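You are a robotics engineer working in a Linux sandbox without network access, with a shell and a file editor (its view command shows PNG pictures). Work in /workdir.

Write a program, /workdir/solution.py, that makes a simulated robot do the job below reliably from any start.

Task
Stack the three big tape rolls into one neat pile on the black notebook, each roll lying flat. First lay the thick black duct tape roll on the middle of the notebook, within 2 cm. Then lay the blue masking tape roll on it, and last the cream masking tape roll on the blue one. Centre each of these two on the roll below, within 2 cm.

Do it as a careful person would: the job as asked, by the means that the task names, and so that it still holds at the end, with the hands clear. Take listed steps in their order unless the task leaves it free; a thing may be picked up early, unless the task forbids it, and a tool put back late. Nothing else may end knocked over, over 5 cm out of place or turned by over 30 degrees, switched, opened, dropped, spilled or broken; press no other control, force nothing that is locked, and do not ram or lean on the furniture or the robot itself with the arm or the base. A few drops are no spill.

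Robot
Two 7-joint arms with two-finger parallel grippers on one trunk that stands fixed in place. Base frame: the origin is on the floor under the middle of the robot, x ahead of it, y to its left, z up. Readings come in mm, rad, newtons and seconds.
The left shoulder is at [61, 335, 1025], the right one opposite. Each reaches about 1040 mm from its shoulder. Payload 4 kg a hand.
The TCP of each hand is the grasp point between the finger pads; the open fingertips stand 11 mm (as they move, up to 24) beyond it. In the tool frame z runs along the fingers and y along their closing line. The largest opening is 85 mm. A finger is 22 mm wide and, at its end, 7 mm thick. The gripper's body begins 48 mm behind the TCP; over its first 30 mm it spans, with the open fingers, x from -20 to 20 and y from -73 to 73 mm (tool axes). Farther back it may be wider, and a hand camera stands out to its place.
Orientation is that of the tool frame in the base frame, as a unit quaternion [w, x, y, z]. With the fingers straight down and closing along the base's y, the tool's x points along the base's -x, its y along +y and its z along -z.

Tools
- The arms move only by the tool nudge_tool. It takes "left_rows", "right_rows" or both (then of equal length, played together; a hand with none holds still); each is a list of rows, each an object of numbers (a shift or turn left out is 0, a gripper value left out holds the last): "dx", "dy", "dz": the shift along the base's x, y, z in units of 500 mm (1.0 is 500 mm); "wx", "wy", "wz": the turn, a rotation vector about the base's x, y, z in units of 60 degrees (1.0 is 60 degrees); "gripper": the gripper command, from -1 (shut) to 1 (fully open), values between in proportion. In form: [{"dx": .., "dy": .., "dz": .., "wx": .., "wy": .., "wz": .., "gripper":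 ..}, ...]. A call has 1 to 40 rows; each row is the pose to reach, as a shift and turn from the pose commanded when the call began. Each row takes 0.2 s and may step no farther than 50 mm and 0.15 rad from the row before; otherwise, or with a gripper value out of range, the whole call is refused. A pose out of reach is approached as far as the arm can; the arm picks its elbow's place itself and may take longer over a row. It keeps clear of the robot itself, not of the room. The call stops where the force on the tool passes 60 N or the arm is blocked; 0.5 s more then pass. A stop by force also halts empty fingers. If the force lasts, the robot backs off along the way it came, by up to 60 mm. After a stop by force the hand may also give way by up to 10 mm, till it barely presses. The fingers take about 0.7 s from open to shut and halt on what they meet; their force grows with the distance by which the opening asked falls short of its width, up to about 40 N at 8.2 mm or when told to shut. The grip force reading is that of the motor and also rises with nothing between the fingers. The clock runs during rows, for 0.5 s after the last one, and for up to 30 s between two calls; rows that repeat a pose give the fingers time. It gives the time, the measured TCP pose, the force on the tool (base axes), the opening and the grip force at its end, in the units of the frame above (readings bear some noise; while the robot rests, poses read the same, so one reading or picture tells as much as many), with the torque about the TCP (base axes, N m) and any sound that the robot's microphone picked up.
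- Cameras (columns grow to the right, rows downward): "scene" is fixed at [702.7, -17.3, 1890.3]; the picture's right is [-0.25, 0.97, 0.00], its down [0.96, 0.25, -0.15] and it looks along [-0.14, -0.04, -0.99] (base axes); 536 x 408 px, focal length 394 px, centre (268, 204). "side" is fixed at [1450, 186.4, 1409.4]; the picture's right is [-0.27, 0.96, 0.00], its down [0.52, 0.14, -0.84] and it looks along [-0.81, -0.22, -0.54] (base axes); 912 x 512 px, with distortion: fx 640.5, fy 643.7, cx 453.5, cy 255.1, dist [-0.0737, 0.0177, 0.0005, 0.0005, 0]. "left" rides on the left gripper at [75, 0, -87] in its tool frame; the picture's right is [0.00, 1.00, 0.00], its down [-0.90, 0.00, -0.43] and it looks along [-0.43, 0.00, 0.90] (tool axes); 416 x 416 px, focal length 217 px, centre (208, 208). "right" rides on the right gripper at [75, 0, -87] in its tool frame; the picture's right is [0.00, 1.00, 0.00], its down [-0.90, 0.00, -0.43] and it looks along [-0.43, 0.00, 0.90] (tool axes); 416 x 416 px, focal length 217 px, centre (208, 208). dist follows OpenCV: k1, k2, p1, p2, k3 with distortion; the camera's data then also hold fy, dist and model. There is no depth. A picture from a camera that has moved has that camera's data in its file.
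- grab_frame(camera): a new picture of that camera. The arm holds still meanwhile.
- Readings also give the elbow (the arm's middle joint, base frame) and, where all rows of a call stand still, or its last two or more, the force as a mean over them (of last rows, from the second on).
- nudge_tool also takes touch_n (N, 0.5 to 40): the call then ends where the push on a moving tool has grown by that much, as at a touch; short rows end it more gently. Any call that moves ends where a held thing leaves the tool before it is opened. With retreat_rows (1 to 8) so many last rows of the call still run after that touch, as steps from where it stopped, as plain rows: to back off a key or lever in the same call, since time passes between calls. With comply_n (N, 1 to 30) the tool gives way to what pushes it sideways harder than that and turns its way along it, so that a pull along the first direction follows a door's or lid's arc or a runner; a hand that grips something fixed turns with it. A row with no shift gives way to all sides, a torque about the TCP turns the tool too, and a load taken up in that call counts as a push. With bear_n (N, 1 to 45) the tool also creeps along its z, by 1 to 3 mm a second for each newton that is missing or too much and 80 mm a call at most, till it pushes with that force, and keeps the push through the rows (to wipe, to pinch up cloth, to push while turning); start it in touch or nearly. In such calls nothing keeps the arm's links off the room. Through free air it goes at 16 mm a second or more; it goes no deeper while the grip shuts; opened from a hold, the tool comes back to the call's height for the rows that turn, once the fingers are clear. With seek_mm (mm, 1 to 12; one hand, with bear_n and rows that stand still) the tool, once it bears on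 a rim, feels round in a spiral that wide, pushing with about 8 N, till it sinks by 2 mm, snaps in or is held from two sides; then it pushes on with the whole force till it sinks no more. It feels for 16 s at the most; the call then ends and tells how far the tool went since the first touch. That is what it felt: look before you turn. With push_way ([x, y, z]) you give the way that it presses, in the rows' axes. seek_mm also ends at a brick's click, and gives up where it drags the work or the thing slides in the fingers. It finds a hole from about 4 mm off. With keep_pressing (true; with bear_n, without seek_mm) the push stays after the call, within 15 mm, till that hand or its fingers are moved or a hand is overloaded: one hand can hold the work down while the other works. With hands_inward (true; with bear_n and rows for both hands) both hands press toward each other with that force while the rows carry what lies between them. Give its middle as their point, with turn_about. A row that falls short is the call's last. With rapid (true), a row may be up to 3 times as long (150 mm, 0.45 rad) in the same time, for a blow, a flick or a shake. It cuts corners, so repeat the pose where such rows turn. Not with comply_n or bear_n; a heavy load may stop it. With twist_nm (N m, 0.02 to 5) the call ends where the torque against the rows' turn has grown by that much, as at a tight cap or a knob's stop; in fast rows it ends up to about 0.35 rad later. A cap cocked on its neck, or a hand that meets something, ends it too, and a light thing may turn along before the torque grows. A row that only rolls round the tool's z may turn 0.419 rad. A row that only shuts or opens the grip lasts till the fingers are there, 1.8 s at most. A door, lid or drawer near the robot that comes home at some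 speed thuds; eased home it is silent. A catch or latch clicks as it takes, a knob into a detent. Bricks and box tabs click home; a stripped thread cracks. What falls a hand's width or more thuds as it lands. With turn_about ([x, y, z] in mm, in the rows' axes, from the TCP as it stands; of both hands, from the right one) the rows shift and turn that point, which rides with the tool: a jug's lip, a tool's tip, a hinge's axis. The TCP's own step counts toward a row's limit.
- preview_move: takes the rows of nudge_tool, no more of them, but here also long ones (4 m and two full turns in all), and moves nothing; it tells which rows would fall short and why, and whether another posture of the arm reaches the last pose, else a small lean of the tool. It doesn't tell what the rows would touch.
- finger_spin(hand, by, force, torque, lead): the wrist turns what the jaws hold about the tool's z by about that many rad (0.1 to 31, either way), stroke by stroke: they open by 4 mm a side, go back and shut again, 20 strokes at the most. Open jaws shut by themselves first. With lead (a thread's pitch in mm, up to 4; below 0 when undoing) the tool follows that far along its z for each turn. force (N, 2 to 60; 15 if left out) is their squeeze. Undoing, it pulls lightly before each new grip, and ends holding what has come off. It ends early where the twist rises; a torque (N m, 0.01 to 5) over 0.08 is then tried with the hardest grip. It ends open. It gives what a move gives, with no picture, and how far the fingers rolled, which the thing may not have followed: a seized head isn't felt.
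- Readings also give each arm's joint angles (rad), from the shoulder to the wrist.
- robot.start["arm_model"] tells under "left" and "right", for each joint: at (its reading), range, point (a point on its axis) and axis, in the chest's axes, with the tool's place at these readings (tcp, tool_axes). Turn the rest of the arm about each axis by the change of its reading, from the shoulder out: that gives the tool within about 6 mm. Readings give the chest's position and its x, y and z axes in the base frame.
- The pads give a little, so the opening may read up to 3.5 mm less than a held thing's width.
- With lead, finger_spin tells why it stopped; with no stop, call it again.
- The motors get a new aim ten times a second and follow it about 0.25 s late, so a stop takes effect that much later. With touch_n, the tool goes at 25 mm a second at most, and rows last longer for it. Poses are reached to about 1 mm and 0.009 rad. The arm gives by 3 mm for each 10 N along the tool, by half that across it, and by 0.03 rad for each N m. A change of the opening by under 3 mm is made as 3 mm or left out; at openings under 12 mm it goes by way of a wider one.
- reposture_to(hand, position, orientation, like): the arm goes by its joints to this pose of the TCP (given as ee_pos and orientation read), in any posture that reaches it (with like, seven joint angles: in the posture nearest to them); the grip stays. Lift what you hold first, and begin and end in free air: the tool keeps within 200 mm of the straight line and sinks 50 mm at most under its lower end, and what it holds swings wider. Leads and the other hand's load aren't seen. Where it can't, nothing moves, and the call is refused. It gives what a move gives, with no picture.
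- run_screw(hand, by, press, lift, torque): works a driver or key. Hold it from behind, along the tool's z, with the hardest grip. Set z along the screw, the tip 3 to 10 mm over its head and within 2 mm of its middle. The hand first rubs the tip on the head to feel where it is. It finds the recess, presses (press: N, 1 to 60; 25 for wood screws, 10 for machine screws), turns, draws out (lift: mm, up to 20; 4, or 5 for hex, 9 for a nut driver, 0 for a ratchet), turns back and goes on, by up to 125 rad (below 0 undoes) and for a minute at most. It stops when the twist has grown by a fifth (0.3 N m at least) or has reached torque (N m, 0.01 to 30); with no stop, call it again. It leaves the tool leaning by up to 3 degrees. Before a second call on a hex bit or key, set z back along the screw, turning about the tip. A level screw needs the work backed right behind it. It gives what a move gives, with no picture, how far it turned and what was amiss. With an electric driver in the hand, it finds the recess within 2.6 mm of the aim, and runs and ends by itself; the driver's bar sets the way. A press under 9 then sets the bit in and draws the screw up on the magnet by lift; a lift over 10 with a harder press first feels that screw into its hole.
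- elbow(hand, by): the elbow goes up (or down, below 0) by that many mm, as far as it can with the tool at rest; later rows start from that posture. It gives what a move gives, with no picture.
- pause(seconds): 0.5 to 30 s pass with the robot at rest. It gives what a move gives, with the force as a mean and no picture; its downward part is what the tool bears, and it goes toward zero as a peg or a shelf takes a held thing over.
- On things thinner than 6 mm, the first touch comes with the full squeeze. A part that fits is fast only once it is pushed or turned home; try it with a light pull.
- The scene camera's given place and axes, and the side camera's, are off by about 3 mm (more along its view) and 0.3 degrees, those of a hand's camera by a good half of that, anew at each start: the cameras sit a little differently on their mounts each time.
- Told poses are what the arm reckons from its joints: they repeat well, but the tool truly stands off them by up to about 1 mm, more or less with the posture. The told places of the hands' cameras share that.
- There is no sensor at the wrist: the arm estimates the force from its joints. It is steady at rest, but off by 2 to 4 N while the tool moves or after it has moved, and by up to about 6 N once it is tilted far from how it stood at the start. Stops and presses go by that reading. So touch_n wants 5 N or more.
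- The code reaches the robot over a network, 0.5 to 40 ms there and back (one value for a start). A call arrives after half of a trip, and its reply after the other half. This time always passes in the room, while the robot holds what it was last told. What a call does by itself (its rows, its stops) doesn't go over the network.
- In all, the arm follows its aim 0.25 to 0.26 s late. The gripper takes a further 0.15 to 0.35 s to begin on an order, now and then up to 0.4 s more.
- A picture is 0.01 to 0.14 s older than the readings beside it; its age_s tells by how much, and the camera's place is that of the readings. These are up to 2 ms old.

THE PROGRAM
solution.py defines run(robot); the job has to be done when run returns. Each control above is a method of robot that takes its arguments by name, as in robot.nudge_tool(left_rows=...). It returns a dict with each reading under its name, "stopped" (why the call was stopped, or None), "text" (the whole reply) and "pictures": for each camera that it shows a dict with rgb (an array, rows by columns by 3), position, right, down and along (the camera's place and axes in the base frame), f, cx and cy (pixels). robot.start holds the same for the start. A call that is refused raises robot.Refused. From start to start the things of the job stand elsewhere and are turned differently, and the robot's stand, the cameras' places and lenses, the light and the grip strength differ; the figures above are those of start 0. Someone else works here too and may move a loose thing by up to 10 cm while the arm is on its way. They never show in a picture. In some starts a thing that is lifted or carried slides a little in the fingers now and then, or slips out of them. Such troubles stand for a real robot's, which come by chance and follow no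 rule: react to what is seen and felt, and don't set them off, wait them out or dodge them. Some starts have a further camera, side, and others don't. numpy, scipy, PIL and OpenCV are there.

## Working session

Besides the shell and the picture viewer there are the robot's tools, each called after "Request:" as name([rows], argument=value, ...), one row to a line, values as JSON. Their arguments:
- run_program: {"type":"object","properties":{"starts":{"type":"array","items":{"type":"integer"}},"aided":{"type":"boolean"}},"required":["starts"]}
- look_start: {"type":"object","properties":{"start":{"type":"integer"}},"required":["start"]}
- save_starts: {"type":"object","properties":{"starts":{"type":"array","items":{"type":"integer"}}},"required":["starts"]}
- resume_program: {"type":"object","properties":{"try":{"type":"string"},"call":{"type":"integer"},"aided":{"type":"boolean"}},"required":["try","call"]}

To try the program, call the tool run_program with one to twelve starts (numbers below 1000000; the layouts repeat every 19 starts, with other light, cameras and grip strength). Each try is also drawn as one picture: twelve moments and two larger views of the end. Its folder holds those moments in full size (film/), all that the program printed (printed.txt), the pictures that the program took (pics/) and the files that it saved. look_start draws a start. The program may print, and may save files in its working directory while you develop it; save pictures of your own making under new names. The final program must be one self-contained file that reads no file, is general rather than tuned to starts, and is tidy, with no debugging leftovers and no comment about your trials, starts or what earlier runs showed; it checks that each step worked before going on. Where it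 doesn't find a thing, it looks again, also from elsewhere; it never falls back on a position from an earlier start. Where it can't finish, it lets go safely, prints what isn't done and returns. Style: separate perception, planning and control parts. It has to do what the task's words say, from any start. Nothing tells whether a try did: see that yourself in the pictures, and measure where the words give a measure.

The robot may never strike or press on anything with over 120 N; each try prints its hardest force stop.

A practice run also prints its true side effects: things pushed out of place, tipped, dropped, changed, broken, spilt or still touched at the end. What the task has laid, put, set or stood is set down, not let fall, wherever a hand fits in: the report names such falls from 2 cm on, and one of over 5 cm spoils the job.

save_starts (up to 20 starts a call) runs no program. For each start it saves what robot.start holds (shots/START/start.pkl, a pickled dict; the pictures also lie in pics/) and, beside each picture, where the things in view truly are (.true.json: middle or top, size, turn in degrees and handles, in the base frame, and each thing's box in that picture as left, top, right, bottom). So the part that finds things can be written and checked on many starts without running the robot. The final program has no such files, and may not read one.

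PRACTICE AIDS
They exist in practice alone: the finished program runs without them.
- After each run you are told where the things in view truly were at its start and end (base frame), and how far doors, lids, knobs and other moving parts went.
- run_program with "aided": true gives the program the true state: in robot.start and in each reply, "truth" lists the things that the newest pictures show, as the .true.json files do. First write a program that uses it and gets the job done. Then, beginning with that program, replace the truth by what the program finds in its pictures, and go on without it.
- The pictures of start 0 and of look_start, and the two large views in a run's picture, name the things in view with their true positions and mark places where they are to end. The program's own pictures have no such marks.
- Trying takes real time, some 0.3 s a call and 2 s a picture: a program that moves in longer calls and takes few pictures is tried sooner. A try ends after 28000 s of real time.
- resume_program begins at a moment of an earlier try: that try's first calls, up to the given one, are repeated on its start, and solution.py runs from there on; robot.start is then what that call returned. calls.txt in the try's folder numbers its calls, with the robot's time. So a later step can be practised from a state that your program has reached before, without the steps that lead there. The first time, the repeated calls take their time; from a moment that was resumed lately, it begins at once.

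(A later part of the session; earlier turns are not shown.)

Request:
run_program(starts=[73412,208551,391007,455120,517893,602244,688315,741190,803777,869002,925468,991333])

```text
start 73412: the program ran to its end; ended at 118 s after 72 calls; force stops 0; side effects: none; picture: runs/018_start73412/film.png
truly, at the start (base frame, mm): duct tape middle [746.0, -594.0, 734.0], turned -20.0 degrees; notebook middle [714.0, -220.0, 716.0], turned -131.0 degrees; masking tape middle [664.0, -10.0, 722.0], turned 94.0 degrees; masking tape middle [833.0, 306.0, 722.0], turned 99.0 degrees
truly, at the end (base frame, mm): duct tape middle [711.0, -222.0, 747.0], turned 32.0 degrees; notebook middle [714.0, -220.0, 716.0], turned -131.0 degrees; masking tape middle [712.0, -223.0, 783.0], turned 56.0 degrees; masking tape middle [712.0, -222.0, 808.0], turned 61.0 degrees; duster middle [422.0, 518.0, 621.0], its own corners [[291.0, 635.0, 621.0], [303.0, 396.0, 622.0], [545.0, 406.0, 621.0], [533.0, 645.0, 623.0]], 100% lying open
truly, parts that move: test button slides from 0 (shut) to 2 (open) mm: -0 at the start, -0 to -0 on the way, -0 at the end; low c piano key turns from 0 (shut) to 4 (open) degrees: -0 at the start, -0 to -0 on the way, -0 at the end; low d piano key turns from 0 (shut) to 4 (open) degrees: -0 at the start, -0 to -0 on the way, -0 at the end; low c sharp piano key turns from 0 (shut) to 4 (open) degrees: -0 at the start, -0 to -0 on the way, -0 at the end; low e piano key turns from 0 (shut) to 4 (open) degrees: -0 at the start, -0 to -0 on the way, -0 at the end; low d sharp piano key turns from 0 (shut) to 4 (open) degrees: -0 at the start, -0 to -0 on the way, -0 at the end; low f piano key turns from 0 (shut) to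 4 (open) degrees: -0 at the start, -0 to -0 on the way, -0 at the end; low g piano key turns from 0 (shut) to 4 (open) degrees: -0 at the start, -0 to -0 on the way, -0 at the end
The three rolls are piled on the notebook.

start 208551: the program ran to its end; ended at 135 s after 81 calls; force stops 0; side effects: none; picture: runs/018_start208551/film.png
truly, at the start (base frame, mm): duct tape middle [638.0, -423.0, 734.0], turned -123.0 degrees; notebook middle [749.0, -36.0, 716.0], turned -175.0 degrees; masking tape middle [650.0, 305.0, 722.0], turned 6.0 degrees; masking tape middle [726.0, 519.0, 722.0], turned -60.0 degrees; felt cleaning block middle [910.0, -253.0, 726.0], turned -78.0 degrees
truly, at the end (base frame, mm): duct tape middle [747.0, -36.0, 747.0], turned -98.0 degrees; notebook middle [749.0, -36.0, 716.0], turned -175.0 degrees; masking tape middle [745.0, -39.0, 783.0], turned -13.0 degrees; masking tape middle [744.0, -40.0, 808.0], turned -112.0 degrees; duster middle [372.0, 518.0, 621.0], its own corners [[241.0, 635.0, 621.0], [253.0, 396.0, 622.0], [495.0, 406.0, 621.0], [483.0, 645.0, 623.0]], 100% lying open
truly, parts that move: test button slides from 0 (shut) to 2 (open) mm: -0 at the start, -0 to -0 on the way, -0 at the end; low c piano key turns from 0 (shut) to 4 (open) degrees: -0 at the start, -0 to -0 on the way, -0 at the end; ctrl key slides from 0 (shut) to 2 (open) mm: -0 at the start, -0 to -0 on the way, -0 at the end; low d piano key turns from 0 (shut) to 4 (open) degrees: -0 at the start, -0 to -0 on the way, -0 at the end; low c sharp piano key turns from 0 (shut) to 4 (open) degrees: -0 at the start, -0 to -0 on the way, -0 at the end; fn key slides from 0 (shut) to 2 (open) mm: -0 at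 the start, -0 to -0 on the way, -0 at the end; shift key slides from 0 (shut) to 2 (open) mm: -0 at the start, -0 to -0 on the way, -0 at the end; alt key slides from 0 (shut) to 2 (open) mm: -0 at the start, -0 to -0 on the way, -0 at the end
Trying again: the duct tape lies otherwise than planned.
The three rolls are piled on the notebook.

start 391007: the program ran to its end; ended at 157 s after 98 calls; force stops 0; side effects: none; picture: runs/018_start391007/film.png
truly, at the start (base frame, mm): duct tape middle [797.0, -394.0, 734.0], turned 45.0 degrees; notebook middle [711.0, 40.0, 716.0], turned -136.0 degrees; masking tape middle [689.0, 265.0, 722.0], turned -41.0 degrees; masking tape middle [713.0, 493.0, 722.0], turned -167.0 degrees
truly, at the end (base frame, mm): duct tape middle [709.0, 39.0, 747.0], turned 147.0 degrees; notebook middle [711.0, 40.0, 716.0], turned -136.0 degrees; masking tape middle [709.0, 39.0, 783.0], turned -77.0 degrees; masking tape middle [708.0, 39.0, 808.0], turned 148.0 degrees; duster middle [422.0, 618.0, 621.0], its own corners [[291.0, 735.0, 621.0], [303.0, 496.0, 622.0], [545.0, 506.0, 621.0], [533.0, 745.0, 623.0]], 100% lying open
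truly, parts that move: test button slides from 0 (shut) to 2 (open) mm: -0 at the start, -0 to -0 on the way, -0 at the end; low c piano key turns from 0 (shut) to 4 (open) degrees: -0 at the start, -0 to -0 on the way, -0 at the end; low d piano key turns from 0 (shut) to 4 (open) degrees: -0 at the start, -0 to -0 on the way, -0 at the end; low c sharp piano key turns from 0 (shut) to 4 (open) degrees: -0 at the start, -0 to -0 on the way, -0 at the end; ctrl key slides from 0 (shut) to 2 (open) mm: -0 at the start, -0 to -0 on the way, -0 at the end; low e piano key turns from 0 (shut) to 4 (open) degrees: -0 at the start, -0 to -0 on the way, -0 at the end; fn key slides from 0 (shut) to 2 (open) mm: -0 at the start, -0 to -0 on the way, -0 at the end; low d sharp piano key turns from 0 (shut) to 4 (open) degrees: -0 at the start, -0 to -0 on the way, -0 at the end
Trying again: the duct tape slipped out.
Trying again: the duct tape lies otherwise than planned.
The three rolls are piled on the notebook.

start 455120: the program ran to its end; ended at 133 s after 83 calls; force stops 0; side effects: none; picture: runs/018_start455120/film.png
truly, at the start (base frame, mm): duct tape middle [676.0, -377.0, 734.0], turned 2.0 degrees; notebook middle [674.0, -64.0, 716.0], turned 38.0 degrees; masking tape middle [635.0, 296.0, 722.0], turned 143.0 degrees; masking tape middle [717.0, 559.0, 722.0], turned 102.0 degrees; felt cleaning block middle [838.0, -250.0, 726.0], turned -78.0 degrees; test button middle [860.0, -115.0, 746.0], slid to -0.0 (shut 0.0, open 2.0); cord tester middle [878.0, -115.0, 726.0], turned -90.0 degrees; plain spare plug middle [907.0, 273.0, 714.0], turned -96.0 degrees; plain spare plug middle [912.0, 151.0, 714.0], turned -87.0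 degrees; banded spare plug middle [939.0, 218.0, 714.0], turned -80.0 degrees; banded spare plug middle [949.0, 334.0, 714.0], turned -78.0 degrees
truly, at the end (base frame, mm): duct tape middle [677.0, -63.0, 747.0], turned 48.0 degrees; notebook middle [674.0, -64.0, 716.0], turned 38.0 degrees; masking tape middle [677.0, -62.0, 783.0], turned 106.0 degrees; masking tape middle [675.0, -61.0, 808.0], turned 42.0 degrees; duster middle [372.0, 568.0, 621.0], its own corners [[241.0, 685.0, 621.0], [253.0, 446.0, 622.0], [495.0, 456.0, 621.0], [483.0, 695.0, 623.0]], 100% lying open
truly, parts that move: test button slides from 0 (shut) to 2 (open) mm: -0 at the start, -0 to -0 on the way, -0 at the end; low c piano key turns from 0 (shut) to 4 (open) degrees: -0 at the start, -0 to -0 on the way, -0 at the end; low d piano key turns from 0 (shut) to 4 (open) degrees: -0 at the start, -0 to -0 on the way, -0 at the end; ctrl key slides from 0 (shut) to 2 (open) mm: -0 at the start, -0 to -0 on the way, -0 at the end; low c sharp piano key turns from 0 (shut) to 4 (open) degrees: -0 at the start, -0 to -0 on the way, -0 at the end; shift key slides from 0 (shut) to 2 (open) mm: -0 at the start, -0 to -0 on the way, -0 at the end; low e piano key turns from 0 (shut) to 4 (open) degrees: -0 at the start, -0 to -0 on the way, -0 at the end; alt key slides from 0 (shut) to 2 (open) mm: -0 at the start, -0 to -0 on the way, -0 at the end
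Trying again: the duct tape lies otherwise than planned.
Trying again: the duct tape lies otherwise than planned.
The three rolls are piled on the notebook.

start 517893: the program ran to its end; ended at 143 s after 94 calls; force stops 0; side effects: none; picture: runs/018_start517893/film.png
truly, at the start (base frame, mm): duct tape middle [632.0, -350.0, 734.0], turned -15.0 degrees; notebook middle [683.0, -106.0, 716.0], turned 41.0 degrees; masking tape middle [681.0, 276.0, 722.0], turned 65.0 degrees; masking tape middle [709.0, 445.0, 722.0], turned -16.0 degrees
truly, at the end (base frame, mm): duct tape middle [686.0, -103.0, 747.0], turned 13.0 degrees; notebook middle [683.0, -106.0, 716.0], turned 41.0 degrees; masking tape middle [685.0, -104.0, 783.0], turned 23.0 degrees; masking tape middle [684.0, -103.0, 808.0], turned -88.0 degrees; duster middle [372.0, 618.0, 621.0], its own corners [[241.0, 735.0, 621.0], [253.0, 496.0, 622.0], [495.0, 506.0, 621.0], [483.0, 745.0, 623.0]], 100% lying open
truly, parts that move: test button slides from 0 (shut) to 2 (open) mm: -0 at the start, -0 to -0 on the way, -0 at the end; low c piano key turns from 0 (shut) to 4 (open) degrees: -0 at the start, -0 to -0 on the way, -0 at the end; low d piano key turns from 0 (shut) to 4 (open) degrees: -0 at the start, -0 to -0 on the way, -0 at the end; ctrl key slides from 0 (shut) to 2 (open) mm: -0 at the start, -0 to -0 on the way, -0 at the end; low c sharp piano key turns from 0 (shut) to 4 (open) degrees: -0 at the start, -0 to -0 on the way, -0 at the end; low e piano key turns from 0 (shut) to 4 (open) degrees: -0 at the start, -0 to -0 on the way, -0 at the end; shift key slides from 0 (shut) to 2 (open) mm: -0 at the start, -0 to -0 on the way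, -0 at the end; low f piano key turns from 0 (shut) to 4 (open) degrees: -0 at the start, -0 to -0 on the way, -0 at the end
Trying again: the duct tape lies otherwise than planned.
Trying again: the cream masking tape slipped out.
The three rolls are piled on the notebook.

start 602244: the program ran to its end; ended at 115 s after 72 calls; force stops 0; side effects: none; picture: runs/018_start602244/film.png
truly, at the start (base frame, mm): duct tape middle [590.0, -304.0, 734.0], turned 103.0 degrees; notebook middle [702.0, -48.0, 716.0], turned -116.0 degrees; masking tape middle [577.0, 169.0, 722.0], turned 28.0 degrees; masking tape middle [697.0, 328.0, 722.0], turned -84.0 degrees; felt cleaning block middle [860.0, -255.0, 726.0], turned -78.0 degrees
truly, at the end (base frame, mm): duct tape middle [701.0, -51.0, 747.0], turned 124.0 degrees; notebook middle [702.0, -48.0, 716.0], turned -116.0 degrees; masking tape middle [701.0, -52.0, 783.0], turned 14.0 degrees; masking tape middle [701.0, -52.0, 808.0], turned -127.0 degrees; duster middle [322.0, 618.0, 621.0], its own corners [[191.0, 735.0, 621.0], [203.0, 496.0, 622.0], [445.0, 506.0, 621.0], [433.0, 745.0, 623.0]], 100% lying open
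truly, parts that move: test button slides from 0 (shut) to 2 (open) mm: -0 at the start, -0 to -0 on the way, -0 at the end; low c piano key turns from 0 (shut) to 4 (open) degrees: -0 at the start, -0 to -0 on the way, -0 at the end; ctrl key slides from 0 (shut) to 2 (open) mm: -0 at the start, -0 to -0 on the way, -0 at the end; low d piano key turns from 0 (shut) to 4 (open) degrees: -0 at the start, -0 to -0 on the way, -0 at the end; low c sharp piano key turns from 0 (shut) to 4 (open) degrees: -0 at the start, -0 to -0 on the way, -0 at the end; shift key slides from 0 (shut) to 2 (open) mm: -0 at the start, -0 to -0 on the way, -0 at the end; low e piano key turns from 0 (shut) to 4 (open) degrees: -0 at the start, -0 to -0 on the way, -0 at the end; alt key slides from 0 (shut) to 2 (open) mm: -0 at the start, -0 to -0 on the way, -0 at the end
The three rolls are piled on the notebook.

start 688315: the program ran to its end; ended at 144 s after 95 calls; force stops 0; side effects: none; picture: runs/018_start688315/film.png
truly, at the start (base frame, mm): duct tape middle [741.0, -444.0, 734.0], turned 14.0 degrees; notebook middle [599.0, -175.0, 716.0], turned 93.0 degrees; masking tape middle [622.0, 134.0, 722.0], turned -23.0 degrees; masking tape middle [747.0, 280.0, 722.0], turned 0.0 degrees
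truly, at the end (base frame, mm): duct tape middle [594.0, -173.0, 747.0], turned 60.0 degrees; notebook middle [599.0, -175.0, 716.0], turned 93.0 degrees; masking tape middle [594.0, -175.0, 783.0], turned -59.0 degrees; masking tape middle [595.0, -177.0, 808.0], turned -66.0 degrees; duster middle [322.0, 568.0, 621.0], its own corners [[191.0, 685.0, 621.0], [203.0, 446.0, 622.0], [445.0, 456.0, 621.0], [433.0, 695.0, 623.0]], 100% lying open
truly, parts that move: test button slides from 0 (shut) to 2 (open) mm: -0 at the start, -0 to -0 on the way, -0 at the end; low c piano key turns from 0 (shut) to 4 (open) degrees: -0 at the start, -0 to -0 on the way, -0 at the end; ctrl key slides from 0 (shut) to 2 (open) mm: -0 at the start, -0 to -0 on the way, -0 at the end; low d piano key turns from 0 (shut) to 4 (open) degrees: -0 at the start, -0 to -0 on the way, -0 at the end; low c sharp piano key turns from 0 (shut) to 4 (open) degrees: -0 at the start, -0 to -0 on the way, -0 at the end; fn key slides from 0 (shut) to 2 (open) mm: -0 at the start, -0 to -0 on the way, -0 at the end; shift key slides from 0 (shut) to 2 (open) mm: -0 at the start, -0 to -0 on the way, -0 at the end; low d sharp piano key turns from 0 (shut) to 4 (open) degrees: -0 at the start, -0 to -0 on the way, -0 at the end
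Trying again: the cream masking tape lies otherwise than planned.
Trying again: the cream masking tape slipped out.
The three rolls are piled on the notebook.

start 741190: the program ran to its end; ended at 150 s after 98 calls; force stops 0; side effects: none; picture: runs/018_start741190/film.png
truly, at the start (base frame, mm): duct tape middle [684.0, -498.0, 734.0], turned -47.0 degrees; notebook middle [759.0, -156.0, 716.0], turned -158.0 degrees; masking tape middle [623.0, 146.0, 722.0], turned -105.0 degrees; masking tape middle [670.0, 395.0, 722.0], turned -61.0 degrees
truly, at the end (base frame, mm): duct tape middle [757.0, -157.0, 747.0], turned -27.0 degrees; notebook middle [759.0, -156.0, 716.0], turned -158.0 degrees; masking tape middle [755.0, -158.0, 783.0], turned -151.0 degrees; masking tape middle [754.0, -158.0, 808.0], turned -125.0 degrees; duster middle [372.0, 518.0, 621.0], its own corners [[241.0, 635.0, 621.0], [253.0, 396.0, 622.0], [495.0, 406.0, 621.0], [483.0, 645.0, 623.0]], 100% lying open
truly, parts that move: test button slides from 0 (shut) to 2 (open) mm: -0 at the start, -0 to -0 on the way, -0 at the end; low c piano key turns from 0 (shut) to 4 (open) degrees: -0 at the start, -0 to -0 on the way, -0 at the end; low d piano key turns from 0 (shut) to 4 (open) degrees: -0 at the start, -0 to -0 on the way, -0 at the end; low c sharp piano key turns from 0 (shut) to 4 (open) degrees: -0 at the start, -0 to -0 on the way, -0 at the end; ctrl key slides from 0 (shut) to 2 (open) mm: -0 at the start, -0 to -0 on the way, -0 at the end; low e piano key turns from 0 (shut) to 4 (open) degrees: -0 at the start, -0 to -0 on the way, -0 at the end; low d sharp piano key turns from 0 (shut) to 4 (open) degrees: -0 at the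 start, -0 to -0 on the way, -0 at the end; fn key slides from 0 (shut) to 2 (open) mm: -0 at the start, -0 to -0 on the way, -0 at the end
Trying again: the duct tape lies otherwise than planned.
Trying again: the duct tape lies otherwise than planned.
Trying again: the cream masking tape slipped out.
The three rolls are piled on the notebook.

start 803777: the program ran to its end; ended at 126 s after 81 calls; force stops 0; side effects: none; picture: runs/018_start803777/film.png
truly, at the start (base frame, mm): duct tape middle [590.0, -304.0, 734.0], turned 103.0 degrees; notebook middle [702.0, -48.0, 716.0], turned -116.0 degrees; masking tape middle [577.0, 169.0, 722.0], turned 28.0 degrees; masking tape middle [697.0, 328.0, 722.0], turned -84.0 degrees; plain spare plug middle [862.0, 201.0, 714.0], turned -87.0 degrees; plain spare plug middle [857.0, 323.0, 714.0], turned -96.0 degrees; banded spare plug middle [889.0, 268.0, 714.0], turned -80.0 degrees; banded spare plug middle [904.0, 129.0, 714.0], turned -78.0 degrees; banded spare plug middle [899.0, 384.0, 714.0], turned -78.0 degrees; plain spare plug middle [879.0, 58.0, 714.0], turned -82.0 degrees
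truly, at the end (base frame, mm): duct tape middle [700.0, -50.0, 747.0], turned 132.0 degrees; notebook middle [702.0, -48.0, 716.0], turned -116.0 degrees; masking tape middle [702.0, -51.0, 783.0], turned -6.0 degrees; masking tape middle [703.0, -51.0, 808.0], turned -114.0 degrees; duster middle [322.0, 618.0, 621.0], its own corners [[191.0, 735.0, 621.0], [203.0, 496.0, 622.0], [445.0, 506.0, 621.0], [433.0, 745.0, 623.0]], 100% lying open
truly, parts that move: test button slides from 0 (shut) to 2 (open) mm: -0 at the start, -0 to -0 on the way, -0 at the end; low c piano key turns from 0 (shut) to 4 (open) degrees: -0 at the start, -0 to -0 on the way, -0 at the end; ctrl key slides from 0 (shut) to 2 (open) mm: -0 at the start, -0 to -0 on the way, -0 at the end; low d piano key turns from 0 (shut) to 4 (open) degrees: -0 at the start, -0 to -0 on the way, -0 at the end; low c sharp piano key turns from 0 (shut) to 4 (open) degrees: -0 at the start, -0 to -0 on the way, -0 at the end; fn key slides from 0 (shut) to 2 (open) mm: -0 at the start, -0 to -0 on the way, -0 at the end; low e piano key turns from 0 (shut) to 4 (open) degrees: -0 at the start, -0 to -0 on the way, -0 at the end; low d sharp piano key turns from 0 (shut) to 4 (open) degrees: -0 at the start, -0 to -0 on the way, -0 at the end
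Trying again: the duct tape lies otherwise than planned.
The three rolls are piled on the notebook.

start 869002: the program ran to its end; ended at 135 s after 81 calls; force stops 0; side effects: none; picture: runs/018_start869002/film.png
truly, at the start (base frame, mm): duct tape middle [730.0, -377.0, 734.0], turned -70.0 degrees; notebook middle [663.0, -30.0, 716.0], turned 136.0 degrees; masking tape middle [616.0, 170.0, 722.0], turned -90.0 degrees; masking tape middle [763.0, 527.0, 722.0], turned -95.0 degrees; felt cleaning block middle [836.0, -250.0, 726.0], turned -78.0 degrees
truly, at the end (base frame, mm): duct tape middle [660.0, -29.0, 747.0], turned -26.0 degrees; notebook middle [663.0, -30.0, 716.0], turned 136.0 degrees; masking tape middle [660.0, -30.0, 783.0], turned -116.0 degrees; masking tape middle [659.0, -30.0, 808.0], turned -146.0 degrees; duster middle [372.0, 568.0, 621.0], its own corners [[241.0, 685.0, 621.0], [253.0, 446.0, 622.0], [495.0, 456.0, 621.0], [483.0, 695.0, 623.0]], 100% lying open
truly, parts that move: test button slides from 0 (shut) to 2 (open) mm: -0 at the start, -0 to -0 on the way, -0 at the end; low c piano key turns from 0 (shut) to 4 (open) degrees: -0 at the start, -0 to -0 on the way, -0 at the end; ctrl key slides from 0 (shut) to 2 (open) mm: -0 at the start, -0 to -0 on the way, -0 at the end; low d piano key turns from 0 (shut) to 4 (open) degrees: -0 at the start, -0 to -0 on the way, -0 at the end; low c sharp piano key turns from 0 (shut) to 4 (open) degrees: -0 at the start, -0 to -0 on the way, -0 at the end; fn key slides from 0 (shut) to 2 (open) mm: -0 at the start, -0 to -0 on the way, -0 at the end; shift key slides from 0 (shut) to 2 (open) mm: -0 at the start, -0 to -0 on the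 way, -0 at the end; low e piano key turns from 0 (shut) to 4 (open) degrees: -0 at the start, -0 to -0 on the way, -0 at the end
Trying again: the cream masking tape is not where it was.
The three rolls are piled on the notebook.

start 925468: the program ran to its end; ended at 119 s after 73 calls; force stops 0; side effects: none; picture: runs/018_start925468/film.png
truly, at the start (base frame, mm): duct tape middle [817.0, -505.0, 734.0], turned -23.0 degrees; notebook middle [777.0, -119.0, 716.0], turned -162.0 degrees; masking tape middle [791.0, 103.0, 722.0], turned -167.0 degrees; masking tape middle [874.0, 366.0, 722.0], turned 8.0 degrees
truly, at the end (base frame, mm): duct tape middle [773.0, -119.0, 747.0], turned 19.0 degrees; notebook middle [777.0, -119.0, 716.0], turned -162.0 degrees; masking tape middle [772.0, -119.0, 783.0], turned 169.0 degrees; masking tape middle [773.0, -118.0, 808.0], turned -37.0 degrees; duster middle [422.0, 568.0, 621.0], its own corners [[291.0, 685.0, 621.0], [303.0, 446.0, 622.0], [545.0, 456.0, 621.0], [533.0, 695.0, 623.0]], 100% lying open
truly, parts that move: test button slides from 0 (shut) to 2 (open) mm: -0 at the start, -0 to -0 on the way, -0 at the end; low c piano key turns from 0 (shut) to 4 (open) degrees: -0 at the start, -0 to -0 on the way, -0 at the end; low d piano key turns from 0 (shut) to 4 (open) degrees: -0 at the start, -0 to -0 on the way, -0 at the end; low c sharp piano key turns from 0 (shut) to 4 (open) degrees: -0 at the start, -0 to -0 on the way, -0 at the end; low e piano key turns from 0 (shut) to 4 (open) degrees: -0 at the start, -0 to -0 on the way, -0 at the end; low d sharp piano key turns from 0 (shut) to 4 (open) degrees: -0 at the start, -0 to -0 on the way, -0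 at the end; ctrl key slides from 0 (shut) to 2 (open) mm: -0 at the start, -0 to -0 on the way, -0 at the end; low f piano key turns from 0 (shut) to 4 (open) degrees: -0 at the start, -0 to -0 on the way, -0 at the end
The three rolls are piled on the notebook.

start 991333: the program ran to its end; ended at 116 s after 74 calls; force stops 0; side effects: none; picture: runs/018_start991333/film.png
truly, at the start (base frame, mm): duct tape middle [605.0, -552.0, 734.0], turned -16.0 degrees; notebook middle [658.0, -191.0, 716.0], turned 178.0 degrees; masking tape middle [589.0, 103.0, 722.0], turned 97.0 degrees; masking tape middle [756.0, 208.0, 722.0], turned -84.0 degrees; felt cleaning block middle [785.0, -300.0, 726.0], turned -78.0 degrees
truly, at the end (base frame, mm): duct tape middle [655.0, -192.0, 747.0], turned 21.0 degrees; notebook middle [658.0, -191.0, 716.0], turned 178.0 degrees; masking tape middle [655.0, -192.0, 783.0], turned 81.0 degrees; masking tape middle [654.0, -190.0, 808.0], turned -91.0 degrees; duster middle [322.0, 518.0, 621.0], its own corners [[191.0, 635.0, 621.0], [203.0, 396.0, 622.0], [445.0, 406.0, 621.0], [433.0, 645.0, 623.0]], 100% lying open
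truly, parts that move: test button slides from 0 (shut) to 2 (open) mm: -0 at the start, -0 to -0 on the way, -0 at the end; low c piano key turns from 0 (shut) to 4 (open) degrees: -0 at the start, -0 to -0 on the way, -0 at the end; low d piano key turns from 0 (shut) to 4 (open) degrees: -0 at the start, -0 to -0 on the way, -0 at the end; low c sharp piano key turns from 0 (shut) to 4 (open) degrees: -0 at the start, -0 to -0 on the way, -0 at the end; low e piano key turns from 0 (shut) to 4 (open) degrees: -0 at the start, -0 to -0 on the way, -0 at the end; low d sharp piano key turns from 0 (shut) to 4 (open) degrees: -0 at the start, -0 to -0 on the way, -0 at the end; low f piano key turns from 0 (shut) to 4 (open) degrees: -0 at the start, -0 to -0 on the way, -0 at the end; ctrl key slides from 0 (shut) to 2 (open) mm: -0 at the start, -0 to -0 on the way, -0 at the end
The three rolls are piled on the notebook.
```

View /workdir/runs/018_start869002/film.png

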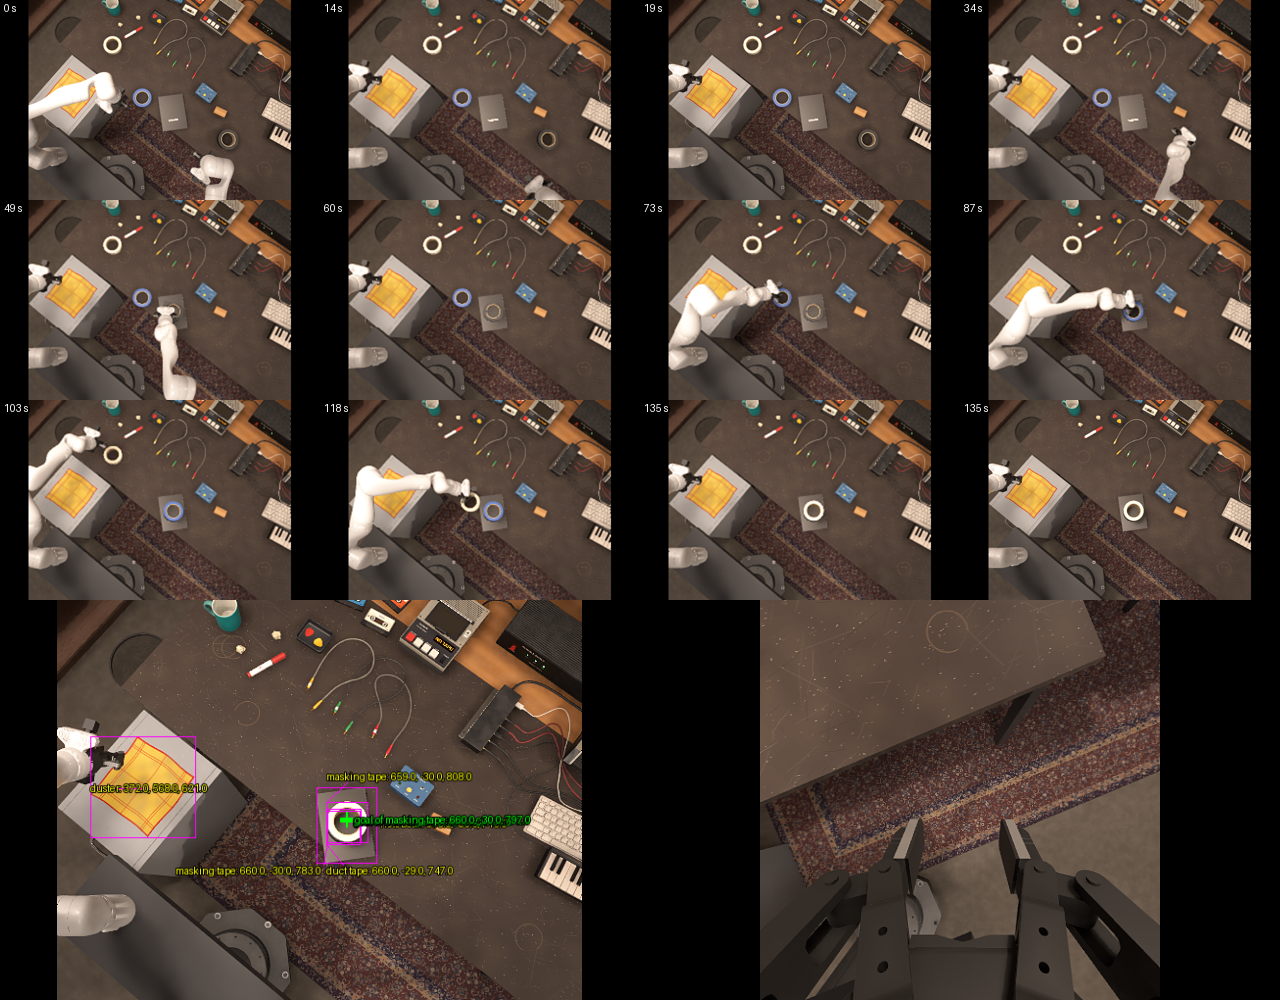

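```bash
cd /workdir; md5sum solution.py runs/018_start991333/solution.py runs/017_start1910/solution.py; grep -nE "open\(|truth|pickle|FAULT|_Spy" solution.py; echo "slips:"; grep -c "slipped out" runs/01[78]_*/printed.txt | grep -v ":0"; echo "moved:"; grep -lE "otherwise than planned|not where it was" runs/01[78]_*/printed.txt | wc -l; grep -L "are piled" runs/01[578]_*/printed.txt; tail -12 solution.py
```

```text
53b1977aa8a98c0bb07e24f1b52d56e1  solution.py
53b1977aa8a98c0bb07e24f1b52d56e1  runs/018_start991333/solution.py
53b1977aa8a98c0bb07e24f1b52d56e1  runs/017_start1910/solution.py
slips:
runs/017_start1913/printed.txt:2
runs/017_start1915/printed.txt:1
runs/018_start391007/printed.txt:1
runs/018_start517893/printed.txt:1
runs/018_start688315/printed.txt:1
runs/018_start741190/printed.txt:1
moved:
9
                print(f"Not done: the {TITLE[kind]} is not known to lie centred on the {TITLE[BELOW[kind]]}.")
        print(f"Stopped because {reason}.")


def run(robot):
    job = Job(robot)
    try:
        job.do()
    except (Trouble, robot.Refused) as trouble:
        job.give_up(trouble)
    else:
        print("The three rolls are piled on the notebook.")
```

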